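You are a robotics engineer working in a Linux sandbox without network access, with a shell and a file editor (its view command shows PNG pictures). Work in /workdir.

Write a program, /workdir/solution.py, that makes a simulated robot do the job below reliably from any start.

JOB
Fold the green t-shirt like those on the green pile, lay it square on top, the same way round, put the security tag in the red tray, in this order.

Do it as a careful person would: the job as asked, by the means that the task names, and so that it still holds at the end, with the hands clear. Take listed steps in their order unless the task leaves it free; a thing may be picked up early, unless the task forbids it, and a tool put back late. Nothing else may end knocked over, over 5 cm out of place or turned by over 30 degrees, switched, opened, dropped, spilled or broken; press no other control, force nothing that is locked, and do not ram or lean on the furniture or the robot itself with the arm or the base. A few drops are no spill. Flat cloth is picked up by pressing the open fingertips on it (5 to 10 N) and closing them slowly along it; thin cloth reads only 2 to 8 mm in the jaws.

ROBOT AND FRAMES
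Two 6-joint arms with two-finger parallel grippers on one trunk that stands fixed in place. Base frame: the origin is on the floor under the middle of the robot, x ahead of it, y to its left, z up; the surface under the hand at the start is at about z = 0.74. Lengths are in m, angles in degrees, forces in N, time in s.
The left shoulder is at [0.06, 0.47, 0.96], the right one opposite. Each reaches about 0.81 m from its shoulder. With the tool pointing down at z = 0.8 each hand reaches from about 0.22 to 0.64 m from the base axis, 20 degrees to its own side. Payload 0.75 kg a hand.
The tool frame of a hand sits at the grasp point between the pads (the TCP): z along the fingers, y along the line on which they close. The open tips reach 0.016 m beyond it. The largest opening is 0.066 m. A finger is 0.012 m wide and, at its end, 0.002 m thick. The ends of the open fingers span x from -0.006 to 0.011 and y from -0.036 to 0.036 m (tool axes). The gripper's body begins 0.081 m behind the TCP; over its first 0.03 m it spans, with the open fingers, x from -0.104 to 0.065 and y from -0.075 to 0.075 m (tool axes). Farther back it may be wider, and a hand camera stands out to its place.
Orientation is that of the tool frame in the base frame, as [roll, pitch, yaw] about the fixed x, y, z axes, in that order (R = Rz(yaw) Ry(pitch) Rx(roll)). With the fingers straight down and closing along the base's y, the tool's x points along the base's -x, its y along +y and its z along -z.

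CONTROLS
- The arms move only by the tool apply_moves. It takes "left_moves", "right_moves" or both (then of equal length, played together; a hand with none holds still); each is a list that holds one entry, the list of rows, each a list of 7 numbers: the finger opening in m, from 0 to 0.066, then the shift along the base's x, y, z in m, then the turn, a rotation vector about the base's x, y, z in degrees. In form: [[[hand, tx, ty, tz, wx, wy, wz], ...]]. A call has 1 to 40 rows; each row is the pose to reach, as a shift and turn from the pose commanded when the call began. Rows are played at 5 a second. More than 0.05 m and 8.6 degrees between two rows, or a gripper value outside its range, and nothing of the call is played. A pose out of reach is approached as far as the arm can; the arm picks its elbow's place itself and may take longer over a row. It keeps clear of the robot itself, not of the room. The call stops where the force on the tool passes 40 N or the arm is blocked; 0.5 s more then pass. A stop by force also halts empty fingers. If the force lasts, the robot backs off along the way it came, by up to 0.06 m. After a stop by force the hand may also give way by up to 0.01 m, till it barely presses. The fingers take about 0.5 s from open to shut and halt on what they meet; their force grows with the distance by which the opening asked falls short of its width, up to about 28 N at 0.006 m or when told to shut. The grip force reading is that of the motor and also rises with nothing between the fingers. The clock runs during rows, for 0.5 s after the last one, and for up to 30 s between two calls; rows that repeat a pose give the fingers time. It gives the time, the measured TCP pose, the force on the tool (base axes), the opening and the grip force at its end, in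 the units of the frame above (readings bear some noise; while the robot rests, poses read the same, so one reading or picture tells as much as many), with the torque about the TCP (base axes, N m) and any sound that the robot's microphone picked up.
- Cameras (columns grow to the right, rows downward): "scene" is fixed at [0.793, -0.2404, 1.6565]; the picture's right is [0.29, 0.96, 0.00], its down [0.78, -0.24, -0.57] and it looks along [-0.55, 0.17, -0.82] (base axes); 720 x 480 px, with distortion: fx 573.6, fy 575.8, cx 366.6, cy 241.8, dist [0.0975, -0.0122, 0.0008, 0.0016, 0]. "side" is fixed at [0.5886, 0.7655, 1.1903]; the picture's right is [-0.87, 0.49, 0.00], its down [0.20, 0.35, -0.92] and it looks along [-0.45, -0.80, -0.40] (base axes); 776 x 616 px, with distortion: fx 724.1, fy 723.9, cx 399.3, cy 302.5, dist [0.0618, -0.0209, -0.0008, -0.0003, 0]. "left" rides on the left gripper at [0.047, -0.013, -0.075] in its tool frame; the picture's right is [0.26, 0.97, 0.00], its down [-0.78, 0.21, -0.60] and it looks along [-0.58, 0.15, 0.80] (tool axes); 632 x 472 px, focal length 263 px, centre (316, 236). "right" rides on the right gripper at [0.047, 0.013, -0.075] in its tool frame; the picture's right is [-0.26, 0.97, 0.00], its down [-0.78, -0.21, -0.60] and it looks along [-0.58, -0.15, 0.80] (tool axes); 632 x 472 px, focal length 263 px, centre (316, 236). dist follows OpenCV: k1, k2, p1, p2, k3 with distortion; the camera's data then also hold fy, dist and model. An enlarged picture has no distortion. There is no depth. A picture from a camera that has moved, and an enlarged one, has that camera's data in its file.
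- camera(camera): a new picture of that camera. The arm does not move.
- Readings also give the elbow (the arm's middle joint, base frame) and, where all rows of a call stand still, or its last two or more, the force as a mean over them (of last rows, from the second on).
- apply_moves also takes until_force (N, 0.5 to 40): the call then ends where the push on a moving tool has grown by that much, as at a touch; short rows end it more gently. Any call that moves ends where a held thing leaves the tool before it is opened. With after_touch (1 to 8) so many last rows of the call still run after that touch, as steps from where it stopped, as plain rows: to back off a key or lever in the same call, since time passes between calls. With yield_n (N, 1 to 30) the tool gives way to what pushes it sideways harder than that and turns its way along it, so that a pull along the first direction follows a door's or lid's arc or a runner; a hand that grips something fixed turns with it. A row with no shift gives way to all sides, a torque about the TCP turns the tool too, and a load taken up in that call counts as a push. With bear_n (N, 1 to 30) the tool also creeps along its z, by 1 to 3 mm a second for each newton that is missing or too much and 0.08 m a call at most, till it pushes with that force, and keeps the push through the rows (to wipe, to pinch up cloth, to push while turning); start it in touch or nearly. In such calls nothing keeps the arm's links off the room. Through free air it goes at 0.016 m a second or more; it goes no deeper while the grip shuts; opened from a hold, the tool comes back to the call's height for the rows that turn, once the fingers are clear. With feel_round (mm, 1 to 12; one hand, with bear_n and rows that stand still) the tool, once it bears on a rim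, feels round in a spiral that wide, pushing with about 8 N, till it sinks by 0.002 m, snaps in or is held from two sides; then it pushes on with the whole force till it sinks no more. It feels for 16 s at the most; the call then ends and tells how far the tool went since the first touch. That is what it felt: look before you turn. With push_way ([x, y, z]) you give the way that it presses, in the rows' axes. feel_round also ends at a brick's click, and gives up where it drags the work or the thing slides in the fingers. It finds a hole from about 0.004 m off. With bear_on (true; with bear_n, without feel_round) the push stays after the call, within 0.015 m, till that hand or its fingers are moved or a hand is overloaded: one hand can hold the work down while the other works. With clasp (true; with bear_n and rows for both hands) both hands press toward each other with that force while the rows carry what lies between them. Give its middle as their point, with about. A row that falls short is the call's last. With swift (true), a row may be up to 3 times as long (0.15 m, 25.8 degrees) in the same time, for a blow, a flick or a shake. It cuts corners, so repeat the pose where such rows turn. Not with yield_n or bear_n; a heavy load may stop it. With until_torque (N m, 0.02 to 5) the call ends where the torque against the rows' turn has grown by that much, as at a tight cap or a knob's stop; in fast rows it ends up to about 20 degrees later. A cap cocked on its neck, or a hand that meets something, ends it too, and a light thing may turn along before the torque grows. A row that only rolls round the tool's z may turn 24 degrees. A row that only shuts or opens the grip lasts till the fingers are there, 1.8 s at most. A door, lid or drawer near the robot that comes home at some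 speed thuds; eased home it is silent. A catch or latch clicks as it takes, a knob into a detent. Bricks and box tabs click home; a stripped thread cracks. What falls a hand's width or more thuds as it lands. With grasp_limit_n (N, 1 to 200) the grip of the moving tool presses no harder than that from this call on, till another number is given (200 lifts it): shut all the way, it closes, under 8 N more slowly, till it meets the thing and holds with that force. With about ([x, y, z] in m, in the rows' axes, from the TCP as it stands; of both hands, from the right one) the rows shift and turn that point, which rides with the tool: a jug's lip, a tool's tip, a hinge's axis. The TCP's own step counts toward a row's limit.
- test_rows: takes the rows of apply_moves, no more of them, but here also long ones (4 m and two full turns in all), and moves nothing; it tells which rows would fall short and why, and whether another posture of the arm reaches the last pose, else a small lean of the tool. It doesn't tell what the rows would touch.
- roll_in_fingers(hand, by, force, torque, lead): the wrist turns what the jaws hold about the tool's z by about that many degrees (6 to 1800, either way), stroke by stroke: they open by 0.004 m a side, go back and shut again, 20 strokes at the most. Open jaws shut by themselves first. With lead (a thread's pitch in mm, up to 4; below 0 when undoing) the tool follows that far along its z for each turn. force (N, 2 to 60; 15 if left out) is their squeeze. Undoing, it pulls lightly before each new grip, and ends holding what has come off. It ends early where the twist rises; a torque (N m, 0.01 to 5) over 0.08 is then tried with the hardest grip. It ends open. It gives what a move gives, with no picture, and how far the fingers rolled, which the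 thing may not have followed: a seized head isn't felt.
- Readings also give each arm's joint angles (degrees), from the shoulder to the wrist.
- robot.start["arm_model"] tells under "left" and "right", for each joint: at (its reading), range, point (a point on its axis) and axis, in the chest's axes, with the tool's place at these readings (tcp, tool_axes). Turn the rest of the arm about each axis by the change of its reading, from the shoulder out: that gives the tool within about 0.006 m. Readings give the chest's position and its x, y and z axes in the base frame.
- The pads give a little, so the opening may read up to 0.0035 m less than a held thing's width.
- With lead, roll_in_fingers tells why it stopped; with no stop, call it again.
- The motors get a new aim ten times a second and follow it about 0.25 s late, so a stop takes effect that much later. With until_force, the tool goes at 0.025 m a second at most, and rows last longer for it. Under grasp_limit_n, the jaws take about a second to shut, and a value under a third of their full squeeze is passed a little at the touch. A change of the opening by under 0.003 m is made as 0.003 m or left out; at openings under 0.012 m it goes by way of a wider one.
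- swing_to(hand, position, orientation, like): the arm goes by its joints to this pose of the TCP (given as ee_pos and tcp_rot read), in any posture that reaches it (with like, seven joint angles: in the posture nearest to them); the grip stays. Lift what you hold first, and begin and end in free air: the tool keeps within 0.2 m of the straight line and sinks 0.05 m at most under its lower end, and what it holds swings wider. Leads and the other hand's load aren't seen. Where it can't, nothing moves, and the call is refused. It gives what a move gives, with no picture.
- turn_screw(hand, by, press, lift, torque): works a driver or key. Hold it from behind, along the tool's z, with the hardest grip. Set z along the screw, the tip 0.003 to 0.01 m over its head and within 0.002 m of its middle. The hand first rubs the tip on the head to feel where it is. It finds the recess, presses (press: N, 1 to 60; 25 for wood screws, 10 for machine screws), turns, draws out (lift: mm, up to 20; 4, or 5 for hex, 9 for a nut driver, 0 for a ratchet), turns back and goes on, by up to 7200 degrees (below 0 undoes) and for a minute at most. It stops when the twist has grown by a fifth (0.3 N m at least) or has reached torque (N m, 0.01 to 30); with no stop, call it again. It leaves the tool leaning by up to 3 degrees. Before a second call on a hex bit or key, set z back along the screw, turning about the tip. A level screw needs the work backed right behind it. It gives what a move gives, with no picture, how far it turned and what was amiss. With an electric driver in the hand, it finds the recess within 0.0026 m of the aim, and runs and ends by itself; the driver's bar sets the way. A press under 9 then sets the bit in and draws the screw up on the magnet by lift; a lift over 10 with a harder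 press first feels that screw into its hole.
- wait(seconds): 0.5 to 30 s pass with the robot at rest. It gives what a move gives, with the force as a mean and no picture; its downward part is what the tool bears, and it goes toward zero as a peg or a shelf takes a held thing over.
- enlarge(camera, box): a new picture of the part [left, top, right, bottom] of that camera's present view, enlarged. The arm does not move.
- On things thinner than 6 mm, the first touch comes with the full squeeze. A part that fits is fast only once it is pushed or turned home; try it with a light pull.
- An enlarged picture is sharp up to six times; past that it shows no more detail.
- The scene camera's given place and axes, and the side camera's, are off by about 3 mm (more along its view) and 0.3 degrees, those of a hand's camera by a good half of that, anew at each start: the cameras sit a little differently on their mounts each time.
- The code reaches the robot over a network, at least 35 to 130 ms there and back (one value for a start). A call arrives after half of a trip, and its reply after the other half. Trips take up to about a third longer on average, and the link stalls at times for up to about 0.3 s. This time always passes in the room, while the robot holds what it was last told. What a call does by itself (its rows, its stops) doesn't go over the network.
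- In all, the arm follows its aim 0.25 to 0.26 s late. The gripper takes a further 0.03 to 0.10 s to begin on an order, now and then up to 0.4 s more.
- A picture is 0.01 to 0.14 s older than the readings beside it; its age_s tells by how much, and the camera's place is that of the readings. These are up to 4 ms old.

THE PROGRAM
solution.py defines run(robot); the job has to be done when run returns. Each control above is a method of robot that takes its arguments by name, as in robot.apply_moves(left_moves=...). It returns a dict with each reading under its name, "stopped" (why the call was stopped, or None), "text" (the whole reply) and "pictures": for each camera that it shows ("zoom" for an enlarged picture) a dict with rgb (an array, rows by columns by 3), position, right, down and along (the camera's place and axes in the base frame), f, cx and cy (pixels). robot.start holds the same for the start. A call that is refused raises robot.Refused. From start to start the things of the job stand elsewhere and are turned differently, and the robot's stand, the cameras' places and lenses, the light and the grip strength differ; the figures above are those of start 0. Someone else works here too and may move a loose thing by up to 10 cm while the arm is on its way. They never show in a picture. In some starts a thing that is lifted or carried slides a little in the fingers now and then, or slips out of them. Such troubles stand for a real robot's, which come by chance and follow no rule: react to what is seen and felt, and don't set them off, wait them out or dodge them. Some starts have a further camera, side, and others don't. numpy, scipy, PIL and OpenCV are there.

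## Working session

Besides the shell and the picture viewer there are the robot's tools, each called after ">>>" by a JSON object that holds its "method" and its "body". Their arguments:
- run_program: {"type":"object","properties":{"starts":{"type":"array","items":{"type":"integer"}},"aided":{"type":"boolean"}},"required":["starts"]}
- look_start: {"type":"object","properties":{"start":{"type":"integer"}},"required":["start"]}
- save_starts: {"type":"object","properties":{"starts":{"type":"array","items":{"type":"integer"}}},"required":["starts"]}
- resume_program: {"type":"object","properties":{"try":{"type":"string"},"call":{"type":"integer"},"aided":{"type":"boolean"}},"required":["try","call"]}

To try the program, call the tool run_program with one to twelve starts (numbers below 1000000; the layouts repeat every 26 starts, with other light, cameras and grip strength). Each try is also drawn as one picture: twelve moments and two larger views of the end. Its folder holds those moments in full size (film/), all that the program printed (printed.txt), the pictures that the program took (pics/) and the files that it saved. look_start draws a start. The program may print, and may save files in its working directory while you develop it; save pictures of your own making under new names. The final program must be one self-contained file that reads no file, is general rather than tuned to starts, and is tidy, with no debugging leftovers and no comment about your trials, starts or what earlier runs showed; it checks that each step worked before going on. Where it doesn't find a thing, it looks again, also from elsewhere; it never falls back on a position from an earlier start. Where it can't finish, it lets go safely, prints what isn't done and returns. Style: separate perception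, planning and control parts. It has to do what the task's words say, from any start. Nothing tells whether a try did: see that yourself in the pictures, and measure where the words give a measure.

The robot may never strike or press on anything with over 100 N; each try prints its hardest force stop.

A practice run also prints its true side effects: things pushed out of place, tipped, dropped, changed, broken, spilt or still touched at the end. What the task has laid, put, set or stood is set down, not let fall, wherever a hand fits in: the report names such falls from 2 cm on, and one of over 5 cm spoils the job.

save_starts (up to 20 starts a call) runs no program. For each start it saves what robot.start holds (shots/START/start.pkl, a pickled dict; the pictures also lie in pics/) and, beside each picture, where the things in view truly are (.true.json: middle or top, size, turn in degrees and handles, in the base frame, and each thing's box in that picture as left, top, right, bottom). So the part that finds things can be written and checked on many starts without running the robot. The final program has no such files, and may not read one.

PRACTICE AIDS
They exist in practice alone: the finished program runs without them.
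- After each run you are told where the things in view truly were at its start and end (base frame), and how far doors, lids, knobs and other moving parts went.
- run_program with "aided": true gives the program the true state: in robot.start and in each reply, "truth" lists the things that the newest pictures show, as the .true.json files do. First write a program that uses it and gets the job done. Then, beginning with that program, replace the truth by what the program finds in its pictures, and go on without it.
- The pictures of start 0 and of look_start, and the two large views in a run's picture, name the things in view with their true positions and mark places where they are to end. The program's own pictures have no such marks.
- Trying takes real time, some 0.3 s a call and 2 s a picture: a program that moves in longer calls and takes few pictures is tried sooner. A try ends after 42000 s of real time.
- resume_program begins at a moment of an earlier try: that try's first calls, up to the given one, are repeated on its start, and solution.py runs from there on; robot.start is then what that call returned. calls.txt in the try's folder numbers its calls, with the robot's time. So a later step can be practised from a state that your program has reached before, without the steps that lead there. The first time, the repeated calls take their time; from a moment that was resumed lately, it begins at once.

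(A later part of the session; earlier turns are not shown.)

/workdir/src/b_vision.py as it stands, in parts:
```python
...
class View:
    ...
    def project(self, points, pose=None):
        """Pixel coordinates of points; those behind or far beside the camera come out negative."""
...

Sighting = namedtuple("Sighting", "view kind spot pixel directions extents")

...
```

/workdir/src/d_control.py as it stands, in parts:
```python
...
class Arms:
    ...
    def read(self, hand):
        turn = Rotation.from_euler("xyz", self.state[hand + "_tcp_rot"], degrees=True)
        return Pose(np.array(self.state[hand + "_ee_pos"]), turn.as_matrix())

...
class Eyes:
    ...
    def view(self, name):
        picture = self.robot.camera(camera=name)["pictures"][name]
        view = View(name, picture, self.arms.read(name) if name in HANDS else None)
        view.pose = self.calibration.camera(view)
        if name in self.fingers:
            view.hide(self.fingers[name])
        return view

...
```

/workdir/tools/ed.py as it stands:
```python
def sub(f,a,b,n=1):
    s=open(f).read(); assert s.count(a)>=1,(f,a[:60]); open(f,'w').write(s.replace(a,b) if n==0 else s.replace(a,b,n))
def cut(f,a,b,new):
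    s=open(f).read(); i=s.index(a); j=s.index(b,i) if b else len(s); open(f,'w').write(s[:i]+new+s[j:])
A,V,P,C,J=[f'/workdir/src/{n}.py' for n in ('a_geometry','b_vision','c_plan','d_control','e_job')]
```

```bash
cd /workdir && sed -n 195,563p src/b_vision.py
```

```text
    return np.column_stack([points, np.full(len(points), z)])


SHAPES = {
    "tray": np.vstack([rounded_rectangle(*TRAY_SIZE[:2], 0.012, TABLE_Z + TRAY_SIZE[2]),
                       rounded_rectangle(TRAY_SIZE[0] - 0.006, TRAY_SIZE[1] - 0.006, 0.012, TABLE_Z)]),
    "tag": np.vstack([rounded_rectangle(2 * r, 2 * r, r, TABLE_Z + z) for r, z in
                      ((0.02, 0.0), (TAG_RADIUS, 0.005), (0.006, TAG_HEIGHT))]),
}


def sighting(view, kind, blob, z, whole):
    """A blob with its place on the plane z and its extents in the directions where nothing hides it."""
    pixels = np.argwhere(blob)[:, ::-1].astype(float)
    spots = view.on_plane(pixels[::max(1, len(pixels) // 300)], z)
    spot = spots.mean(0)
    if not (0.15 < spot[0] < 1.1 and abs(spot[1]) < 0.95) or kind == "tag" and (spot[0] > 0.75 or spot[1] > 0.6):
        return None, 0.0
    blocked = grown(np.pad(view.hidden | (view.classes == UNKNOWN) & ~grown(blob, 3), 1, constant_values=True), 4)
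    blocked = blocked[1:-1, 1:-1]
    extents = pixels @ RIM.T
    free = np.array([not blocked[blob][extents[:, i] > extents[:, i].max() - 1].any() for i in range(len(RIM))])
    if free.sum() < (len(RIM) if whole else 5):
        return None, 0.0
    area = cv2.contourArea(cv2.convexHull(spots.astype(np.float32)))
    return Sighting(view, kind, spot, pixels.mean(0), RIM[free], extents.max(0)[free] + 0.3), area


def sightings_in(view):
    """What looks like the tray, the tag or the orange print of a pile."""
    found = []
    for blob in blobs(closed(view.classes == RED, 2), 150)[:4]:
        seen, area = sighting(view, "tray", blob, TABLE_Z + 0.02, False)
        if 0.006 < area < 0.03:
            found.append(seen)
    dull = (view.classes == GREY) | (view.classes == UNKNOWN) & ~view.hidden
    level = view.image.mean(2)
    for blob in [blob for blob in blobs(opened(dull, 2), 40)[:25] if blob.sum() < 30000]:
        around = np.bincount(view.classes[grown(blob, 7) & ~grown(blob, 4)], minlength=7)
        core = blob & (level < (np.median(level[blob]) + 0.8) / 2)
        if around[PLAIN] < 0.9 * around.sum():
            if around[[PLAIN, RED]].sum() < 0.6 * around.sum() or around[[PLAIN, RED, GREEN]].sum() < 0.85 * around.sum():
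                continue
            core = round_part(blob & (level < (np.percentile(level[blob], 25) + 0.65) / 2))
        if core.any():
            seen, area = sighting(view, "tag", core, TABLE_Z + 0.008, True)
            if 0.0009 < area < 0.004:
                found.append(seen)
    for blob in blobs(view.classes == ORANGE, 12)[:6]:
        around = view.classes[grown(blob, 8) & ~grown(blob, 4)]
        for kind, colour in (("green print", GREEN), ("blue print", BLUE)):
            if (around == colour).mean() > 0.55:
                seen, area = sighting(view, kind, blob, TABLE_Z + 0.07, True)
                if 0.0003 < area < 0.004:
                    found.append(seen)
    return found


def agreeing(sightings, kind, within):
    """The largest group of sightings of a kind that lie close together."""
    same = [s for s in sightings if s.kind == kind]
    return max(([s for s in same if distance(s.spot, t.spot) < within] for t in same), key=len, default=[])


def misfit(seen, state, camera):
    """Pixel errors of a sighting of a thing at (x, y, yaw), or of a print at (x, y, z)."""
    if seen.kind not in SHAPES:
        return 2.0 * (seen.view.project(state, camera) - seen.pixel)
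    points = SHAPES[seen.kind] @ rot_z(state[2]).T + at(state, 0.0)
    return 0.7 * ((seen.view.project(points, camera) @ seen.directions.T).max(0) - seen.extents)


def locate(group):
    """The state of the one thing that a group of sightings shows."""
    spot = np.median([s.spot for s in group], axis=0)
    thirds, spread = {"tray": ((0.0, 60.0, 120.0), 500.0), "tag": ((0.0,), 500.0)}.get(group[0].kind, ((PILE_TOP,), 0.03))
    fits = [least_squares(lambda x: np.concatenate([misfit(s, x, s.view.pose) for s in group] + [[(x[2] - third) / spread]]),
                          np.r_[spot, third], loss="soft_l1", x_scale=[0.01, 0.01, 5.0 if spread > 1.0 else 0.01]) for third in thirds]
    return min(fits, key=lambda fit: fit.cost).x


def find_thing(views, kind, near=None, within=0.16):
    """The state of the tray, the tag or a print, if it is seen near a place; else None."""
    sightings = [s for view in views for s in sightings_in(view) if near is None or distance(s.spot, near[:2]) < within]
    group = agreeing(sightings, kind, 0.05)
    return locate(group) if group else None


class Calibration:
    """The errors of both arms and of the fixed cameras, fitted to sightings of things at rest."""

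    ARM_SPREAD = np.r_[1.0, 1.0, 1.5, 4.0, 3.0, 3.0, [0.2] * 3, [0.002] * 3]
    MOUNT_SPREAD = np.r_[[0.3] * 3, [0.003] * 3]

    def __init__(self):
        self.arms = {hand: ArmErrors(hand) for hand in HANDS}
        self.mounts = {}
        self.things = {}
        self.error = np.inf

    def camera(self, view, q=None):
        if view.name in HANDS:
            return self.arms[view.name].camera(view.read, view.given, q)
        mount = self.mounts.get(view.name, np.zeros(6))
        return Pose(view.given.p + mount[3:], turn_matrix(mount[:3]) @ view.given.R)

    def fit(self, views):
        sightings = [s for view in views for s in sightings_in(view)]
        groups = {kind: agreeing(sightings, kind, 0.09) for kind in ("tray", "tag", "green print", "blue print")}
        groups = {kind: group for kind, group in groups.items() if len(group) >= 2}
        if not groups:
            return
        fixed = sorted({view.name for view in views} - set(HANDS))
        joints = {view: inverse(view.name, view.read) for view in views if view.name in HANDS}
        guess = np.concatenate([locate(group) if kind in SHAPES else
                                at(np.median([s.spot for s in group], axis=0), PILE_TOP) for kind, group in groups.items()])
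        spread = np.concatenate([self.ARM_SPREAD] * 2 + [self.MOUNT_SPREAD] * len(fixed)
                                + [[0.2, 0.2, 90.0 if kind in SHAPES else 0.03] for kind in groups])
        first = len(spread) - len(guess)

        def residuals(x):
            values = x * spread
            self.arms = {hand: ArmErrors(hand, values[12 * i:12 * i + 12]) for i, hand in enumerate(HANDS)}
            self.mounts = dict(zip(fixed, values[24:first].reshape(-1, 6)))
            self.things = dict(zip(groups, (guess + values[first:]).reshape(-1, 3)))
            cameras = {view: self.camera(view, joints.get(view)) for view in views}
            errors = [misfit(s, self.things[s.kind], cameras[s.view]) for group in groups.values() for s in group]
            return np.concatenate(errors + [x])

        x = np.zeros(len(spread))
        for loss, scale in (("soft_l1", 15.0), ("soft_l1", 3.0), ("cauchy", 2.0)):
            x = least_squares(residuals, x, loss=loss, f_scale=scale, ftol=1e-3, max_nfev=10).x
        self.error = float(np.mean(np.abs(residuals(x)[:-len(spread)])))
        for view in views:
            view.pose = self.camera(view)


# ======================================================================
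# Perception: the table and the pile
# ======================================================================

def table_edges(views):
    """The near and the left edge of the table: straight steps in brightness on which the views agree."""
    points = map_points(TABLE_Z)
    steps, counts = np.zeros((2,) + MAP_SHAPE), np.zeros((2,) + MAP_SHAPE)
    for view in views:
        level = np.log(cv2.GaussianBlur(view.sample(view.image.mean(2), points, cv2.INTER_LINEAR), (0, 0), 1.0) + 0.05)
        usable = ~grown(view.sample(np.uint8(~view.hidden & np.isin(view.classes, (UNKNOWN, PLAIN, GREY))), points) == 0, 5)
        for axis in (0, 1):
            steps[axis] += usable * np.clip(np.roll(level, -3, axis) - np.roll(level, 3, axis), -0.12, 0.12)
            counts[axis] += usable
    x, y = points[:, 0, 0], points[0, :, 1]
    along_y, along_x = np.abs(y + 0.05) < 0.42, np.abs(x - 0.5) < 0.2
    near = steps[0][:, along_y].sum(1) / (counts[0][:, along_y].sum(1) + 400)
    side = steps[1][along_x].sum(0) / (counts[1][along_x].sum(0) + 100)
    near, side = (ndimage.gaussian_filter1d(profile, 1.5) for profile in (near, side))

    def first_step(places, strength):
        strong = np.flatnonzero(strength > max(0.03, 0.45 * strength.max()))
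        return places[strong[0]] if len(strong) else places[-1]

    return (float(first_step(x[x < 0.42][::-1], near[x < 0.42][::-1])),
            float(first_step(y[y > 0.3], -side[y > 0.3])))


def block(length, width, frame, top):
    """The corners of a box that stands on the table."""
    return np.array([at(corner, z) for corner in rectangle(length, width, frame) for z in (TABLE_Z, top)])


def fit_outline(field, points, guess, spread=(0.05, 0.05, 20.0), scale=0.004):
    """The frame near a guess that puts points on the outline whose signed distance is the field."""
    def residuals(x):
        return np.r_[value_at(field, placed(points, guess + x * spread)) / scale, 0.7 * x]

    x = np.zeros(3)
    for loss, width in (("soft_l1", 2.0), ("cauchy", 1.0)):
        x = least_squares(residuals, x, loss=loss, f_scale=width, diff_step=None, jac="3-point", max_nfev=40).x
    return guess + x * spread


def along_path(corners, step=0.01):
    """Points at even steps along a chain of corners."""
    corners = np.asarray(corners, float)
    return np.vstack([np.linspace(a, b, max(2, int(distance(a, b) / step) + 1))[:-1]
                      for a, b in zip(corners[:-1], corners[1:])] + [corners[-1:]])


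def green_patches(views, z, solids=()):
    """The patches of green cloth with their prints, the largest first."""
    mask = colour_map(views, (GREEN, ORANGE), z, solids)
    return [ndimage.binary_fill_holes(blob) for blob in blobs(opened(closed(mask, 2), 1), 500)]


def find_pile(views):
    """The rough frame of the pile's top shirt, x toward its collar: the green block around a print. Or None."""
    z = PILE_TOP - 0.006
    field = signed_distance(np.any(green_patches(views, z) + [np.zeros(MAP_SHAPE, bool)], axis=0))
    shape = along_path(both_halves(HALF_FOLDED))
    frames = [np.r_[points_of(blob).mean(0) + PRINT_BACK * direction(yaw), yaw]
              for blob in blobs(colour_map(views, (ORANGE,), z), 60) for yaw in np.arange(-180.0, 180.0, 2.0)]
    misfits = [np.minimum(np.abs(value_at(field, placed(shape, frame))), 0.02).mean() for frame in frames]
    return frames[np.argmin(misfits)] if frames and min(misfits) < 0.012 else None


def overhang(views, pile):
    """How far green cloth stands out beyond the pile's far, left, near and right side."""
    patches = green_patches(views, PILE_TOP + 0.015)
    patch = min(patches, key=lambda patch: distance(points_of(patch).mean(0), pile[:2]))
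    local = seen_from(outline_of(patch), pile)
    return np.r_[local.max(0), -local.min(0)] - np.tile(PILE_SIZE, 2) / 2


def find_top_shirt(views, near):
    """The frame and the height of the folded shirt whose print is seen near a frame; None if there is none."""
    place = placed([-PRINT_BACK, 0.0], near)
    group = agreeing([s for view in views for s in sightings_in(view) if distance(s.spot, place) < 0.16], "green print", 0.06)
    spot = locate(group) if group else np.zeros(3)
    if not PILE_TOP - 0.03 < spot[2] < STACK_TOP + 0.04:
        return None
    strokes = [[(0.022, 0.0), (0.05, 0.0)], [(0.022, 0.0), (0.046, 0.021)], [(0.022, 0.0), (0.046, -0.021)],
               [(-0.048, -0.055), (-0.048, 0.055)]]
    pale_print = np.vstack([along_path(stroke, 0.004) for stroke in strokes])
    yaws, scores = near[2] + np.arange(-45.0, 45.5), 0.0
    for seen in group:
        view, centre = seen.view, seen.view.on_plane(seen.pixel, spot[2])[0]
        points = np.array([[at(point, spot[2]) for point in placed(pale_print, (*centre, yaw))] for yaw in yaws])
        pale = cv2.GaussianBlur(view.image.min(2) * ~view.hidden, (0, 0), 1.5)
        scores = scores + view.sample(pale, points, cv2.INTER_LINEAR).mean(1)
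    yaw = yaws[np.argmax(scores)] + 1.0
    return np.r_[spot[:2] + PRINT_BACK * direction(yaw), yaw], spot[2]


# ======================================================================
# Perception: the shirt
# ======================================================================

# Half of the flat shirt's outline. The frame sits between the collar's points, with x away from the hem.
SHIRT_LENGTH, HEM_WIDTH = 0.43, 0.314
FOLD = PILE_SIZE[1] / 2 - 0.005     # the sides are folded a little narrow, since they give way as the shirt is lifted
HEM_MISFIT = 0.008
HALF_SHIRT = np.array([(-0.014, 0.0), (-0.011, 0.028), (0.0, 0.045), (-0.012, 0.057), (-0.045, 0.13),
                       (-0.105, 0.24), (-0.19, 0.195), (-0.188, 0.16), (-SHIRT_LENGTH, HEM_WIDTH / 2),
                       (-SHIRT_LENGTH, 0.0)])


def both_halves(points):
    return np.vstack([points, np.asarray(points)[::-1] * [1, -1]])


class Cloth:
    """The loose shirt as it is seen from above."""

    def __init__(self, mask, printed):
        self.mask, self.printed = mask, printed
        self.field = signed_distance(mask)
        self.outline = outline_of(mask)
        self.centre = points_of(mask).mean(0)
        self.area = mask.sum() * CELL ** 2

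    def share(self, polygon, near_edge):
        """The part of a polygon, as far as it lies on the table, that the cloth covers."""
        inside = region(np.maximum(polygon, [near_edge + 0.005, -1.0]))
        return (inside & self.mask).sum() / max(inside.sum(), 1)

    def inward(self, point, radius=0.03):
        """The way into the cloth from a point of its outline."""
        cells = points_of(self.mask)
        return unit(cells[np.linalg.norm(cells - point, axis=1) < radius].mean(0) - point)

    def tips(self):
        """The points that stand out from the bulk, the sharpest first."""
        out = value_at(signed_distance(opened(self.mask, 0.045 / CELL)), self.outline)
        out = ndimage.gaussian_filter1d(out + 0.1 * np.linalg.norm(self.outline - self.centre, axis=1), 2, mode="wrap")
        peaks = np.flatnonzero(out == ndimage.maximum_filter1d(out, 41, mode="wrap"))
        return self.outline[peaks[np.argsort(-out[peaks])]]

    def hems(self):
        """Frames of straight edges as wide as the hem with square sides, x into the cloth, with their misfit."""
        half = HEM_WIDTH / 2
        shape = along_path([(0.12, half), (0.0, half), (0.0, -half), (0.12, -half)])
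        found = []
        for yaw in range(0, 360, 20):
            local = seen_from(self.outline, (0.0, 0.0, yaw))
            end = local[local[:, 0] < local[:, 0].min() + 0.08]
            guess = np.r_[placed([local[:, 0].min() + 0.02, (end[:, 1].min() + end[:, 1].max()) / 2], (0, 0, yaw)), yaw]
            frame = fit_outline(self.field, shape, guess)
            if all(distance(frame[:2], other[:2]) > 0.05 for _, other in found):
                found.append((self.misfit(placed(shape, frame)), frame))
        return sorted(found, key=lambda item: item[0])

    def handle(self):
        """The tip to hang the shirt from: that of its left sleeve if it lies open enough to tell, else the sharpest."""
        misfit, hem = self.hems()[0] if self.area > 0.1 else (1.0, None)
        if misfit > HEM_MISFIT:
            return self.tips()[0]
        return self.outline[np.argmax(seen_from(self.outline, hem) @ (0.5, -1.0 if self.printed else 1.0))]

    def corner(self, frame, way):
        """The point of the outline that lies farthest out one way, near the origin of a frame."""
        near = self.outline[np.linalg.norm(self.outline - frame[:2], axis=1) < 0.07]
        return near[np.argmax(seen_from(near, frame) @ way)] if len(near) else np.asarray(frame[:2])

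    def fit(self, guess, folded=()):
        """The frame of the spread shirt, of which the sides given as +1 or -1 are folded in."""
        crease = along_path([(-0.05, FOLD), (-0.3, FOLD)])
        side = np.vstack([along_path(HALF_SHIRT[3:5]), along_path([HALF_SHIRT[7], (-0.38, HEM_WIDTH / 2)])])
        collar = along_path(np.vstack([HALF_SHIRT[:4], [(-0.022, 0.08)]]), 0.004)
        shape = np.vstack([np.vstack([collar, crease if sign in folded else side]) * [1, sign] for sign in (1, -1)])
        frames = [fit_outline(self.field, shape, start) for start in (guess, self.collar_end(guess))]
        return min(frames, key=lambda frame: self.misfit(placed(shape, frame)))

    def misfit(self, points):
        return np.minimum(np.abs(value_at(self.field, points)), 0.03).mean()

    def collar_end(self, frame):
        """A frame moved along its axis to the far end of the cloth."""
        local = seen_from(points_of(self.mask), frame)
        local = local[np.abs(local[:, 1]) < max(0.15, np.abs(local[:, 1]).min() + 0.05)]
        end = local[:, 0].max()
        shoulders = local[local[:, 0] > end - 0.04, 1]
        return np.r_[placed([end, (shoulders.min() + shoulders.max()) / 2], frame), frame[2]]

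    def edge(self, frame, point, way):
        """The last point of cloth on the ray from a point along a way, all in a frame."""
        ray = np.asarray(point) + np.outer(np.arange(0.3, -0.05, -CELL / 2), way)
        return ray[np.argmax(value_at(self.field, placed(ray, frame)) < 0)]

    def sleeve_reach(self, frame, side):
        """How far the sleeve on one side stands out from the middle line."""
        local = seen_from(self.outline, frame)
        return (side * local[local[:, 0] > -0.22, 1]).max()

    def collar_depth(self, frame):
        """How far the lower of the collar's points stands out beyond the neck between them."""
        ends = [np.array([self.edge(frame, (-0.05, v), (1.0, 0.0))[0] for v in np.linspace(*span, 9)])
                for span in ((-0.064, -0.03), (-0.02, 0.02), (0.03, 0.064))]
        return min(ends[0].max(), ends[2].max()) - np.median(ends[1])

    def strip(self, frame):
        """The frame on the middle line of the shirt with its sides folded in, and its widths along it."""
        lengths = np.linspace(-0.06, -0.38, 17)
        sides = np.array([[self.edge(frame, (u, 0.0), (0.0, side))[1] for u in lengths] for side in (1, -1)])
        slope, offset = np.polyfit(lengths, sides.mean(0), 1)
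        return np.r_[placed([0.0, offset], frame), frame[2] + np.degrees(np.arctan(slope))], sides[0] - sides[1]

    def box(self, yaw):
        """The frame and size of the rectangle, turned about as given, that fits the cloth best."""
        def tightest(angle):
            local = seen_from(self.outline, (0.0, 0.0, angle))
            low, high = np.percentile(local, (4, 96), axis=0)
            return np.prod(high - low), np.r_[placed((low + high) / 2, (0.0, 0.0, angle)), angle], high - low

        return min((tightest(angle) for angle in yaw + np.arange(-40.0, 40.5)), key=lambda box: box[0])[1:]

    def still_in(self, view, spot):
        """Whether a picture shows the cloth around a spot where it was."""
        cells = spot[:2] + CELL * 2 * (np.indices((31, 31)).transpose(1, 2, 0) - 15)
        classes = view.sample(view.classes, np.dstack([cells, np.full(cells.shape[:2], spot[2] + 0.004)]))
        depth = value_at(self.field, cells)
        return ((classes == PLAIN) & (depth < -0.012) | (classes == GREEN) & (depth > 0.03)).mean() < 0.08


def find_cloth(views, solids, z=TABLE_Z + 0.004):
    """The largest patch of green on the table beside some solids, or None."""
    patches = [p for p in green_patches(views, z, solids) if points_of(p)[:, 0].mean() < 0.85]
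    if not patches:
        return None
    return Cloth(patches[0], (colour_map(views, (ORANGE,), z, solids) & patches[0]).sum() > 30)
```

```bash
cd /workdir && python3 tools/judge.py 024 2>&1 | cut -c1-260; cat tools/judge.py
```

```text
130 x -120 104 y -90 105 neck [106  18] own [[51, 53], [44, -52], [33, 55], [19, 28]] top 0.841 sq 0
132 x -112 105 y -96 87 neck [99  4] own [[72, 81], [34, -79], [28, 34], [32, 16]] top 0.843 sq 1
133 x -127 106 y -95 78 neck [101 -12] own [[60, 56], [22, -63], [25, 35], [26, 51]] top 0.848 sq 1
134 x -110 113 y -87 92 neck [109   8] own [[78, 54], [51, -56], [8, 40], [28, 46]] top 0.839 sq 0
135 x -115 103 y -103 87 neck [105 -25] own [[76, 101], [54, -34], [21, 4], [25, 69]] top 0.84 sq 2
138 x -131 104 y -107 81 neck [111 -18] own [[50, 92], [23, -45], [39, 15], [-5, 37]] top 0.838 sq 2
140 x -123 105 y -74 91 neck [ 96 -14] own [[54, 54], [21, -58], [26, 47], [4, 65]] top 0.844 sq 0
141 x -130 96 y -106 91 neck [100 -10] own [[45, 67], [20, -75], [25, 25], [5, 60]] top 0.845 sq 0
142 x -139 95 y -75 94 neck [99 -4] own [[16, 69], [-12, -44], [33, 34], [14, 56]] top 0.841 sq 0
146 x -133 100 y -80 93 neck [96 -1] own [[62, 76], [21, -31], [43, 0], [14, 60]] top 0.843 sq 0
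147 x -107 112 y -85 100 neck [101  -3] own [[90, 64], [54, -68], [34, -29], [32, 65]] top 0.842 sq 0
148 x -114 102 y -108 86 neck [104 -11] own [[61, 55], [21, -60], [32, 7], [10, -7]] top 0.846 sq 0
"""judge.py RUN [v]: per start the last JUDGE line"""
import sys,re,glob,ast,numpy as np
for d in sorted(glob.glob(f'/workdir/runs/{sys.argv[1]}_*'),key=lambda d:int(d.split('start')[-1])):
    T=open(d+'/trace.txt').read(); s=d.split('start')[-1]; v=re.findall(r'variant (.*)',T)
    J=re.findall(r'JUDGE (\w+) pile \[[^\]]*\] corners (\[\[.*?\]\]) neck (\[.*?\]) own (\[\[.*?\]\]) top ([\d.]+)',T)
    if not J: print(s,v,'no judge'); continue
    c,n,o=[np.array(ast.literal_eval(x)) for x in J[-1][1:4]]
    S=re.findall(r'STACK (.*)',T)
    print(s,*v,'x',c[:,0].min(),c[:,0].max(),'y',c[:,1].min(),c[:,1].max(),'neck',n,'own',o.tolist(),'top',J[-1][4],'sq',T.count('JUDGE square'))
    if len(sys.argv)>2:
        print('    corners',c.tolist(),re.sub(r' +',' ',S[0]))
        for l in re.findall(r'HANG (.*)',T)[-3:]: print('    ',re.sub(r' +',' ',l).replace(', ',','))
```

```bash
cd /workdir && ls runs | tail -16; grep -n "tray\|LETGO\|grasped\|NOTE\|STOP" runs/024_start132/trace.txt | cut -c1-220 | head -40; cat dev/dbg.py | head -80
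```

```text
023_start125
023_start126
023_start127
024_start130
024_start132
024_start133
024_start134
024_start135
024_start138
024_start140
024_start141
024_start142
024_start146
024_start147
024_start148
025_start0
3:[33 35s 109r] found tray [ 0.494  0.145 30.849]
9:[33 35s 114r] cal 0.48 edges 0.276 0.396 place [ 0.718 -0.014  0.   ] pile [  0.571  -0.529 -16.   ] tray [ 0.494  0.145 30.849] tag [ 0.326 -0.432  4.323]
10:[33 35s 114r] == tray
11:[35 50s 121r] approached tray [  0.494   0.147 147.279]
12:[40 58s 127r] LETGO <run_path>.Trouble: the left hand closed on nothing
13:[41 60s 128r] == tray
14:[45 64s 132r] approached tray [ 0.502  0.164 34.213]
15:[50 72s 136r] grasped left [0.476 0.203 0.752] 0.0036
18:[61 88s 150r] found tray [0.381 0.322 1.201]
23:[69 98s 158r] grasped right [ 0.325 -0.433  0.742] 0.0447
49:[104 171s 963r] NOTE  as far as the arm can: row 9 (row 9: the arm is stretched; short by 0.027 m and 6.0 degrees)
64:[125 204s 1149r] NOTE n: row 3 (row 3: joint 3 at its end (1 is at the shoulder); short by 0.019 m and 7.0 degrees)
85:[145 241s 1393r] NOTE s far as the arm can: row 15 (row 15: the arm is stretched; short by 0.022 m and 7.0 degrees)
191:[277 470s 2891r] == tray
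192:[279 473s 2893r] approached tray [0.381 0.322 0.783]
193:[282 479s 2896r] grasped left [0.381 0.369 0.754] 0.0033
194:[286 484s 2900r] STOP apply_moves stopped in row 5 (left hand): the held thing left the tool; the commanded pose is now the measured one
195:[286 484s 2900r] LETGO ow 5 (left hand): the held thing left the tool; the commanded pose is now the measured one
196:[287 486s 2901r] == tray
197:[291 489s 2905r] approached tray [ 0.406  0.285 -7.714]
198:[295 496s 2909r] grasped left [0.412 0.331 0.753] 0.0033
201:[308 512s 2922r] found tray [  0.499   0.146 148.064]
208:[318 524s 2931r] found tray [  0.499   0.146 148.232]
214:[329 540s 2943r] grasped right [ 0.314 -0.591  0.743] 0.0444
217:[341 561s 2960r] found tray [  0.498   0.145 -30.841]
223:[356 578s 2973r] grasped left [ 0.342 -0.001  0.742] 0.045
226:[369 595s 2987r] found tray [  0.499   0.146 148.133]
import pickle, time, re
np.set_printoptions(precision=3, suppress=True, linewidth=200)
class Spy:
    def __init__(s,robot):
        s.r=robot; s.start=robot.start; s.Refused=robot.Refused; s.n=0; s.truth=robot.start.get('truth'); s.t0=time.time(); s.time=robot.start.get('time_s',0)
    def __getattr__(s,name):
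        def f(**k):
            r=getattr(s.r,name)(**k); s.n+=1
            if r.get('truth'): s.truth=r['truth']
            s.time=r.get('time_s',s.time); s.last=r
            if name=='apply_moves' and not r.get('stopped'):
                for l in r['text'].split('\n'):
                    if any(w in l for w in ('short','reach','ended')):
                        by=[float(x) for x in re.findall(r'short by ([\d.]+) m',l)]
                        i=max(l.find('out of reach'),l.find('ended'),l.find('short')-60,0)
                        if not by or max(by)>0.02 or 'stretched' not in l: trace('NOTE',l[i:i+170])
            if r.get('stopped'): trace('STOP',name,r['stopped'])
            return r
        return f
    def shirt(s):
        for t in s.truth or []:
            if t['name']=='green t-shirt': s._s=t
        return getattr(s,'_s',None)
SPY=None
def trace(*a):
    with open('trace.txt','a') as f: print(f'[{SPY.n} {SPY.time:.0f}s {time.time()-SPY.t0:.0f}r]',*a,file=f)
def spy(robot):
    global SPY; SPY=Spy(robot); return SPY
def state(tag,arms):
    t=SPY.shirt()
    trace(tag,*[f"{h[0]}{arms.tip(h)} w{arms.width(h)*1000:.1f}/{arms.state[h+'_gripper_force']:.0f} Fz{arms.state[h+'_wrist_force'][2]}" for h in HANDS],
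      *(['\n      own',*t['own_corners'],'neck',t['neck'],'open',t['lies_open'],'top',t['top_z']] if t else []))
def bgr(img): return np.clip(img[:,:,::-1]*225,0,255).astype(np.uint8)
def upright(m): return np.ascontiguousarray(m[::-1,::-1])
def px(p): c=cells_of(p); return (int(round(MAP_SHAPE[1]-1-c[1])),int(round(MAP_SHAPE[0]-1-c[0])))
NSHOT=[0]
def shot(tag,views,marks=(),lines=(),z=TABLE_Z+0.005):
    im=upright(bgr(top_picture([v for v in views if v.name in HANDS] or views,z))).copy(); t=SPY.shirt()
    if t:
        for i,c in enumerate(t['own_corners']+[t['neck']]): cv2.putText(im,'0123n'[i],np.array(px(c[:2]))+[-4,4],0,0.4,(255,0,255),1)
    for m in marks: cv2.circle(im,px(m[:2]),4,(0,0,255),1)
    for l in lines: cv2.polylines(im,[np.array([px(p) for p in l])],True,(255,0,0),1)
    NSHOT[0]+=1; name=f'm{SPY.n:03d}_{tag}'
    cv2.imwrite(name+'.png',im)
    pickle.dump(([(v.name,cv2.imencode('.jpg',np.clip(v.image*200,0,255).astype(np.uint8),[1,97,cv2.IMWRITE_JPEG_SAMPLING_FACTOR,cv2.IMWRITE_JPEG_SAMPLING_FACTOR_444])[1],np.packbits(v.hidden),tuple(v.pose),v.focal,v.centre,v.dist) for v in views],t),open(name+'.pkl','wb'))

LAYOUTS={0: [0.485, 0.009], 1: [0.404, 0.125], 2: [0.466, -0.165], 3: [0.411, -0.118], 4: [0.431, -0.163], 5: [0.514, -0.091], 6: [0.47, 0.168], 7: [0.425, -0.086], 8: [0.489, 0.224], 9: [0.513, -0.209], 10: [0.393, 0.035], 11: [0.515, -0.09], 12: [0.549, 0.164], 13: [0.483, -0.13], 14: [0.418, -0.068], 15: [0.604, -0.102], 16: [0.461, 0.154], 17: [0.553, -0.184], 18: [0.373, 0.032], 19: [0.457, -0.089], 20: [0.509, 0.153], 21: [0.495, 0.029], 22: [0.429, -0.072], 23: [0.485, -0.194], 24: [0.452, 0.067], 25: [0.445, 0.061]}
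def layout(): 
    c=SPY.shirt()['centre'][:2]; return min(LAYOUTS,key=lambda k:distance(LAYOUTS[k],c))
```

```bash
cd /workdir && ls runs/024_start132/pics | head -40 | tr '\n' ' '; sed -n 30,46p runs/024_start132/calls.txt | cut -c1-160; sed -n 1,194p src/b_vision.py | grep -n "def \|^class \|^[A-Z_, ]* = " 
```

```text
000_left.json 000_left.png 000_right.json 000_right.png 000_scene.json 000_scene.png 000_side.json 000_side.png 002_left.json 002_left.png 003_right.json 003_right.png 005_left.json 005_left.png 006_right.json 006_right.png 009_left.json 009_left.png 010_right.json 010_right.png 012_left.json 012_left.png 013_right.json 013_right.png 014_scene.json 014_scene.png 015_side.json 015_side.png 017_left.json 017_left.png 018_right.json 018_right.png 021_left.json 021_left.png 022_right.json 022_right.png 024_left.json 024_left.png 025_right.json 025_right.png 30 33.3 s apply_moves
31 33.4 s camera
32 35.1 s apply_moves
33 35.2 s camera
34 49.8 s apply_moves
35 49.9 s camera
36 52.4 s apply_moves
37 53.6 s apply_moves
38 54.6 s apply_moves
39 55.6 s apply_moves
40 58.2 s apply_moves
41 60.0 s apply_moves
42 61.4 s apply_moves
43 61.5 s camera
44 64.4 s apply_moves
45 64.5 s camera
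46 66.1 s apply_moves
7:UNKNOWN, PLAIN, GREEN, RED, ORANGE, BLUE, GREY = range(7)
8:CELL = 0.002
9:MAP_ORIGIN = np.array([0.08, -0.9])
10:MAP_SHAPE = (470, 860)
13:def disc(radius):
17:def grown(mask, radius):
21:def opened(mask, radius):
25:def closed(mask, radius):
29:def blobs(mask, least):
36:def round_part(mask):
43:def colour_classes(image):
58:class View:
61:    def __init__(self, name, picture, read=None):
73:    def white(self, rgb):
84:    def hide(self, mask):
88:    def covered_by(self, solids):
98:    def project(self, points, pose=None):
109:    def rays(self, pixels):
114:    def on_plane(self, pixels, z):
118:    def sample(self, layer, points, mode=cv2.INTER_NEAREST):
123:def map_points(z):
128:def points_of(mask):
132:def cells_of(points):
136:def value_at(layer, points):
143:def region(polygon):
149:def rectangle(length, width, frame=(0.0, 0.0, 0.0)):
153:def signed_distance(mask):
159:def outline_of(mask):
164:def colour_map(views, colours, z, solids=()):
181:TRAY_SIZE = (0.14, 0.10, 0.03)
182:TAG_RADIUS, TAG_HEIGHT = 0.023, 0.023
183:PILE_SIZE, PILE_TOP = (0.229, 0.189), TABLE_Z + 0.062
184:STACK_TOP = PILE_TOP + 0.032        # with the folded shirt on it
185:PRINT_BACK = 0.045          # the orange print lies this far behind the middle of a folded shirt
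186:HALF_FOLDED = np.array([(0.098, 0.0), (0.112, 0.045), (0.088, 0.091), (-0.114, 0.091), (-0.114, 0.0)])
187:RIM = np.array([direction(angle) for angle in range(0, 360, 30)])
192:def rounded_rectangle(length, width, radius, z):
```

View /workdir/runs/024_start132/pics/035_left.png

```text
The path /workdir/runs/024_start132/pics/035_left.png does not exist. Please provide a valid path.
```

```bash
cd /workdir && sed -n 36,122p src/b_vision.py; sed -n 160,180p src/b_vision.py; cat tools/plain.py
```

```text
def round_part(mask):
    """The thickest part of a mask, without the tails that shadows add to it."""
    mask = ndimage.binary_fill_holes(closed(mask, 2))
    thick = blobs(opened(mask, 0.7 * cv2.distanceTransform(mask.astype(np.uint8), cv2.DIST_L2, 5).max()), 1)
    return thick[0] if thick else mask


def colour_classes(image):
    """Classes of the pixels of an image that is scaled so that the table reads 1."""
    r, g, b = image.transpose(2, 0, 1)
    top = image.max(2)
    classes = np.full(top.shape, UNKNOWN, np.uint8)
    classes[top > 0.2] = GREY
    classes[top > 0.62] = PLAIN
    classes[(g > 1.24 * np.maximum(r, b)) & (g - np.maximum(r, b) > 0.03)] = GREEN
    classes[(b > 1.45 * r) & (b > 1.15 * g) & (b - r > 0.1)] = BLUE
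    warm = (r > 1.45 * b) & (r > 1.25 * g) & (r - b > 0.15)
    classes[warm & (r > 1.5 * g)] = RED
    classes[warm & (g > 1.45 * b) & (r > 0.55)] = ORANGE
    return classes


class View:
    """A picture with the pose of its camera and the colour class of each pixel."""

    def __init__(self, name, picture, read=None):
        self.name, self.read = name, read
        self.given = Pose(np.array(picture["position"], float),
                          np.column_stack([picture[key] for key in ("right", "down", "along")]))
        self.pose = self.given
        self.focal = np.array([picture["f"], picture.get("fy", picture["f"])])
        self.centre = np.array([picture["cx"], picture["cy"]])
        self.dist = np.array(picture.get("dist", np.zeros(5)), float)
        self.image = picture["rgb"].astype(np.float32) / self.white(picture["rgb"])
        self.classes = colour_classes(cv2.GaussianBlur(self.image, (0, 0), 0.7))
        self.hidden = np.zeros(self.classes.shape, bool)

    def white(self, rgb):
        """The colour that the pale table has in this picture."""
        pixels = np.indices(rgb.shape[:2])[::-1, ::6, ::6].reshape(2, -1).T
        colours = rgb[pixels[:, 1], pixels[:, 0]].astype(np.float32) + 1.0
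        spots = self.on_plane(pixels.astype(float), TABLE_Z)
        pale = (colours.min(1) > 0.62 * colours.max(1)) & (colours.max(1) > 0.45 * np.percentile(colours, 99.5))
        on_table = pale & (np.abs(spots - [0.6, -0.05]) < [0.3, 0.55]).all(1)
        colours = colours[on_table if on_table.sum() > 100 else pale] if pale.sum() > 20 else np.full((1, 3), 200.0)
        level = colours.sum(1)
        return np.median(colours[level >= np.percentile(level, 40)], axis=0).astype(np.float32)

    def hide(self, mask):
        self.hidden |= mask
        self.classes[mask] = UNKNOWN

    def covered_by(self, solids):
        """The pixels that convex solids, each given by its corners, take up."""
        mask = np.zeros(self.classes.shape, np.uint8)
        for corners in solids:
            local = (corners - self.pose.p) @ self.pose.R
            if local[:, 2].max() > 0.03:
                pixels = local[:, :2] / np.maximum(local[:, 2:], 0.01) * self.focal + self.centre
                cv2.fillConvexPoly(mask, cv2.convexHull(pixels.astype(np.int32)), 1)
        return mask > 0

    def project(self, points, pose=None):
        """Pixel coordinates of points; those behind or far beside the camera come out negative."""
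        pose = pose or self.pose
        local = (np.asarray(points) - pose.p) @ pose.R
        xy = local[..., :2] / np.maximum(local[..., 2:], 1e-3)
        r2 = (xy ** 2).sum(-1, keepdims=True)
        if self.dist.any():
            k1, k2, p1, p2 = self.dist[:4]
            xy = xy * (1 + k1 * r2 + k2 * r2 ** 2 + 2 * (xy @ [p2, p1])[..., None]) + r2 * [p2, p1]
        return np.where(r2 < 4.0, xy * self.focal + self.centre - 0.5, -99.0)

    def rays(self, pixels):
        matrix = np.array([[self.focal[0], 0, self.centre[0]], [0, self.focal[1], self.centre[1]], [0, 0, 1]])
        xy = cv2.undistortPoints(np.reshape(pixels, (-1, 1, 2)) + 0.5, matrix, self.dist)[:, 0]
        return np.column_stack([xy, np.ones(len(xy))]) @ self.pose.R.T

    def on_plane(self, pixels, z):
        rays = self.rays(pixels)
        return (self.pose.p + rays * (z - self.pose.p[2]) / np.minimum(rays[:, 2:], -1e-3))[:, :2]

    def sample(self, layer, points, mode=cv2.INTER_NEAREST):
        """The values of a layer of this picture at a grid of points; zero outside of the picture."""
        return cv2.remap(layer, self.project(points).astype(np.float32), None, mode)


    contours, _ = cv2.findContours(mask.astype(np.uint8), cv2.RETR_EXTERNAL, cv2.CHAIN_APPROX_NONE)
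    return max(contours, key=len)[:, 0, ::-1] * CELL + MAP_ORIGIN


def colour_map(views, colours, z, solids=()):
    """Where the plane at height z has one of some colours in nearly all views."""
    points = map_points(z)
    votes, against = np.zeros(MAP_SHAPE, np.float32), np.zeros(MAP_SHAPE, np.float32)
    for view in views:
        classes = view.sample(np.where(view.covered_by(solids), np.uint8(UNKNOWN), view.classes), points)
        weight = ((view.pose.p[2] - z) / np.linalg.norm(points - view.pose.p, axis=2)) ** 6
        match = np.isin(classes, colours)
        votes += weight * match
        against += weight * ~match * np.choose(classes, (0.0, 1.0, 1.0, 1.0, 1.0, 1.0, 0.3))
    return votes > 1.5 * against + 1e-4


# ======================================================================
# Perception: the tray, the tag, and the arms' errors measured on them
# ======================================================================

import glob,pickle
exec(compile(''.join(open(f).read() for f in sorted(glob.glob('/workdir/src/*.py'))),'plain','exec'))
np.set_printoptions(precision=3,suppress=True,linewidth=200)
L={k:[np.array(x) if np.ndim(x) else x for x in v] for k,v in pickle.load(open('/workdir/tools/layouts.pkl','rb')).items()}
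```

```bash
cd /workdir && ls runs/024_start132/pics | grep png | sed -n 18,30p | tr '\n' ' '
```

```text
022_right.png 024_left.png 025_right.png 028_left.png 029_right.png 031_left.png 032_right.png 035_right.png 037_right.png 040_left.png 050_left.png 052_left.png 070_left.png 
```

```bash
cd /workdir && python3 -c "
import cv2,numpy as np
a=[cv2.imread('runs/024_start132/pics/%s.png'%n) for n in ('040_left','050_left')]
cv2.imwrite('view/a.png',np.hstack(a))"
```

```text
(no output)
```

View /workdir/view/a.png

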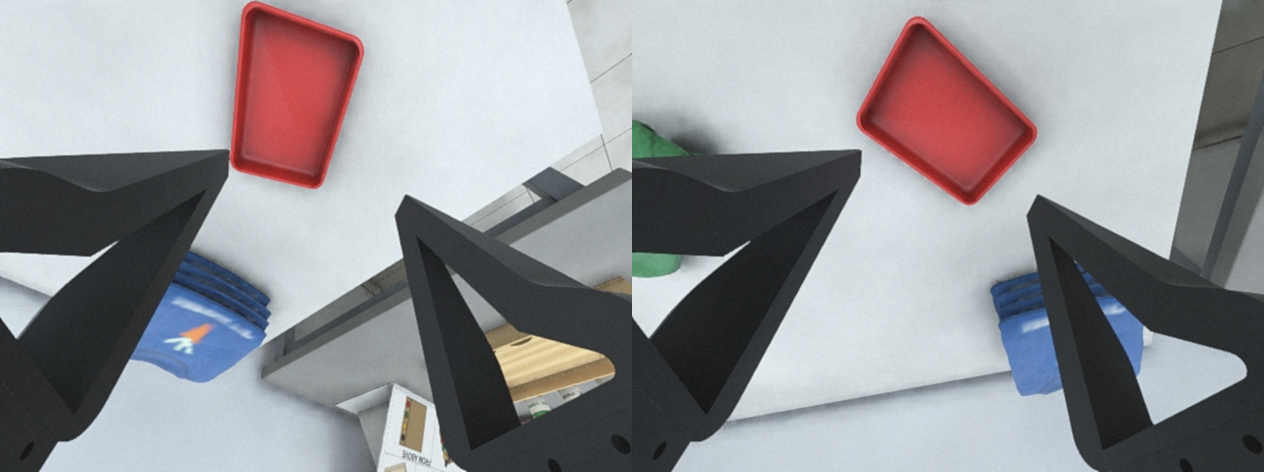

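```bash
cd /workdir && cp -r src old/src024 && cat > /tmp/e1.py <<'EOF'
exec(open('/workdir/tools/ed.py').read())
import re
print([l for l in open(V) if 'Sighting =' in l])
sub(V,'''    """A blob with its place on the plane z and its extents in the directions where nothing hides it."""''','''    """A blob with its place on the plane z, its extents all round, and in which of them nothing hides it."""''')
sub(V,'pixels.mean(0), RIM[free], extents.max(0)[free] + 0.3), area','pixels.mean(0), extents.max(0) + 0.3, free), area')
sub(V,'''    return 0.7 * ((seen.view.project(points, camera) @ seen.directions.T).max(0) - seen.extents)''','''    errors = 0.7 * ((seen.view.project(points, camera) @ RIM.T).max(0) - seen.extents)
    return np.where(seen.free, errors, np.minimum(errors, 0.0))''')
s=open(V).read(); s=s.replace('pixel directions extents"','pixel extents free"'); open(V,'w').write(s)
print([l for l in open(V) if 'Sighting =' in l])
EOF
python3 /tmp/e1.py; grep -n "directions" src/* | head; grep -v "^      own\|true \[" runs/024_start147/trace.txt | cut -c1-200 | awk 'NR>55' | grep -n "==\|LETGO\|STOP\|strip\|box\|reach\|pinch " | head -90
```

```text
['Sighting = namedtuple("Sighting", "view kind spot pixel directions extents")\n']
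['Sighting = namedtuple("Sighting", "view kind spot pixel extents free")\n']
1:[146 232s 1541r] == flat
2:[149 235s 1544r] pinch left [0.291 0.108 0.74 ] -88 5 right [ 0.293 -0.158  0.74 ] 92 5
8:[159 255s 1716r] == side
9:[159 255s 1716r] reach 1 0.175
10:[161 259s 1720r] pinch left [0.587 0.141 0.74 ] 0 10
16:[172 275s 1873r] TEXT left hand out of reach, approached as far as the arm can: row 6 (row 6: the arm is stretched; short by 0.025 m and 7.0 degrees) left joints allow a turn about the tool's z of: [1
19:[174 278s 1875r] pinch left [0.595 0.013 0.74 ] -25 40
24:[184 297s 2138r] reach -1 0.181
25:[188 304s 2143r] pinch right [ 0.547 -0.211  0.74 ] -8 5
30:[202 324s 2243r] pinch right [ 0.584 -0.088  0.74 ] 4 20
35:[212 337s 2334r] reach 1 0.121
36:[214 342s 2338r] pinch left [0.342 0.124 0.74 ] -6 5
41:[224 356s 2429r] reach -1 0.098
42:[227 362s 2434r] pinch right [ 0.301 -0.151  0.74 ] -4 5
47:[237 376s 2528r] reach 1 0.106
48:[237 376s 2528r] reach -1 0.108
49:[239 380s 2532r] pinch right [ 0.626 -0.161  0.74 ] -7 20
54:[249 393s 2624r] strip [ 0.694 -0.08  -9.001] [0.214 0.209 0.187 0.189 0.187 0.177 0.16  0.16  0.152]
55:[249 393s 2624r] == half
56:[249 393s 2624r] strip [ 0.694 -0.08  -9.001] [0.214 0.209 0.187 0.189 0.187 0.177 0.16  0.16  0.152]
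57:[253 398s 2628r] pinch left [0.292 0.048 0.74 ] -99 30 right [ 0.282 -0.072  0.74 ] 81 25
59:[255 407s 2733r] strip [ 0.694 -0.08  -9.001] [0.214 0.209 0.187 0.189 0.187 0.177 0.16  0.16  0.152]
63:[263 418s 2837r] box [  0.56   -0.056 -10.001] [0.216 0.232]
64:[263 418s 2837r] LETGO <run_path>.Trouble: the shirt did not fold in half
65:[264 421s 2838r] == half
66:[264 421s 2838r] strip [  0.676  -0.075 -10.051] [0.226 0.235 0.209 0.215 0.156 0.6   0.6   0.6   0.6  ]
67:[268 425s 2841r] pinch left [0.282 0.307 0.74 ] -100 5 right [ 0.282 -0.237  0.74 ] 80 5
68:[269 427s 2842r] STOP apply_moves stopped in row 4 (left hand): the force on the tool passed its limit at 50 N (the readings are from after the stop); the commanded pose is now the measured one
69:[269 427s 2842r] LETGO at 50 N (the readings are from after the stop); the commanded pose is now the measured one
70:[270 429s 2844r] LETGO at 50 N (the readings are from after the stop); the commanded pose is now the measured one
72:[277 434s 2849r] == tray
79:[295 460s 2869r] == stretch
80:[297 464s 2871r] pinch left [0.51  0.064 0.74 ] -42 5
84:[304 479s 3000r] pinch right [ 0.438 -0.063  0.74 ] 47 5
89:[315 506s 3220r] == stretch
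91:[316 510s 3222r] TEXT left hand out of reach, approached as far as the arm can: row 11 (row 11: the arm is stretched; short by 0.023 m and 5.0 degrees) left joints allow a turn about the tool's z of: 
94:[318 512s 3224r] pinch left [0.66  0.171 0.74 ] -26 25
98:[325 527s 3396r] pinch right [ 0.481 -0.1    0.74 ] 41 5
103:[336 549s 3628r] == flat
104:[337 552s 3629r] TEXT right hand out of reach, approached as far as the arm can: row 5 (row 5: the arm is stretched; short by 0.01 m and 1.0 degrees) left joints allow a turn about the tool's z of: [1
107:[340 554s 3632r] pinch left [0.554 0.216 0.74 ] -101 5 right [ 0.478 -0.032  0.74 ] 79 5
113:[350 576s 3830r] == side
114:[350 576s 3830r] reach 1 0.193
115:[352 580s 3833r] pinch left [0.6   0.168 0.74 ] 1 10
120:[362 595s 3946r] reach -1 0.185
121:[363 598s 3948r] TEXT right hand out of reach, approached as far as the arm can: row 6 (row 6: the arm is stretched; short by 0.009 m and 3.0 degrees) left joints allow a turn about the tool's z of: [
124:[365 601s 3950r] pinch right [ 0.598 -0.199  0.74 ] -4 5
129:[375 619s 4072r] reach 1 0.094
130:[377 624s 4076r] pinch left [0.344 0.113 0.74 ] -2 5
135:[387 637s 4130r] reach -1 0.089
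136:[387 637s 4130r] reach 1 0.091
137:[387 637s 4130r] reach -1 0.089
138:[387 637s 4130r] strip [ 0.727 -0.03  -0.387] [0.174 0.171 0.171 0.173 0.178 0.179 0.179 0.175 0.173]
139:[387 637s 4130r] == half
140:[387 637s 4131r] strip [ 0.727 -0.03  -0.387] [0.174 0.171 0.171 0.173 0.178 0.179 0.179 0.175 0.173]
141:[388 641s 4132r] STOP apply_moves stopped in row 9 (right hand): the force on the tool passed its limit at 40 N (the readings are from after the stop) (hand on the other arm); the commanded pose is no
142:[388 641s 4132r] LETGO e from after the stop) (hand on the other arm); the commanded pose is now the measured one
143:[389 642s 4133r] == half
144:[389 642s 4133r] strip [ 0.727 -0.03  -0.387] [0.174 0.171 0.171 0.173 0.178 0.179 0.179 0.175 0.173]
145:[392 644s 4135r] pinch left [0.304 0.04  0.74 ] -90 25 right [ 0.298 -0.103  0.74 ] 90 25
147:[394 654s 4218r] strip [ 0.727 -0.03  -0.387] [0.174 0.171 0.171 0.173 0.178 0.179 0.179 0.175 0.173]
151:[402 665s 4309r] box [ 0.579 -0.039 -4.387] [0.209 0.188]
152:[402 665s 4309r] == turn
156:[412 682s 4378r] box [ 0.429  0.098 -7.387] [0.212 0.177]
160:[422 701s 4466r] box [  0.423   0.104 -40.   ] [0.213 0.179]
164:[432 716s 4520r] box [  0.388   0.111 -36.   ] [0.213 0.185]
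165:[432 716s 4520r] == drape
166:[432 716s 4520r] box [  0.388   0.111 -36.   ] [0.213 0.185]
167:[432 716s 4520r] box [  0.388   0.111 -36.   ] [0.213 0.185]
172:[440 734s 4544r] box [  0.388   0.111 -36.   ] [0.213 0.185]
173:[443 739s 4547r] pinch left [0.504 0.123 0.74 ] -126 25 right [0.426 0.    0.74 ] 54 25
175:[445 748s 4626r] box [  0.388   0.111 -36.   ] [0.213 0.185]
182:[459 772s 4786r] == square
183:[459 772s 4786r] == back
208:[495 841s 4941r] == tray
214:[513 864s 4958r] == check
220:[527 883s 4972r] == tag
227:[552 916s 4999r] == tag
```

```bash
cd /workdir && cat tools/seq.py; ls runs/024_start147/m*.png | xargs -n1 basename | tr '\n' ' '; python3 tools/seq.py 024_start147 6 stretch flat side half
```

```text
"""seq.py run[,run] [w] [tags] : one row of top views per start"""
import sys; exec(open('/workdir/tools/lib.py').read())
import fnmatch
w=int(sys.argv[2]) if len(sys.argv)>2 else 170; tags=sys.argv[3].split(',') if len(sys.argv)>3 else ['*']
rows=[]
for d in sum([bystart(f'/workdir/runs/{r}'+('' if 'start' in r else '_*')) for r in sys.argv[1].split(',')],[]):
    tr=open(d+'/trace.txt').read(); y0=float(tr.split('place [')[1].split()[1]); pl=[float(x) for x in tr.split('pile [')[1].split(']')[0].split()]; row=[]
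    for f in sorted(glob.glob(d+'/m*.png')):
        tag=f.split('/')[-1][5:-4]
        if tag=='start' or not any(fnmatch.fnmatch(tag,t) for t in tags): continue
        im=cv2.imread(f); im=crop(im,pl[0]-.2,pl[0]+.2,pl[1]-.2,pl[1]+.2) if 'pile' in tag else crop(im,0.2,0.78,y0-0.29,y0+0.29)
        im=cv2.resize(im,(w,w),interpolation=cv2.INTER_AREA); cv2.putText(im,d.split('start')[-1]+' '+f.split('/')[-1][1:-4],(2,12),0,0.4,(0,0,200),1); row.append(im)
    if row: rows.append(row)
n=min(max(map(len,rows)),1900//w); out=[]
for r in rows:
    for k in range(0,len(r),n): out.append(np.hstack(r[k:k+n]+[np.zeros((w,w,3),np.uint8)]*(n-len(r[k:k+n]))))
cv2.imwrite('/workdir/view/a.png',np.vstack(out))
m033_start.png m078_fetch.png m085_fetch1.png m098_fetch.png m106_stretch1.png m119_stretch.png m133_flat.png m146_flat.png m159_flat.png m171_side.png m184_side.png m198_side.png m212_side.png m224_side.png m237_side.png m249_side.png m263_half.png m277_half.png m302_stretch1.png m315_stretch.png m323_stretch1.png m336_stretch.png m350_flat.png m362_side.png m375_side.png m387_side.png m402_half.png m412_turn.png m422_turn.png m432_turn.png m459_onpile.png m469_onpile.png m478_onpile.png m486_onpile.png m495_onpile.png m517_onpile.png 
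```

```bash
cd /workdir && python3 tools/seq.py 024_start147 270 stretch,flat,side,half
```

```text
(no output)
```

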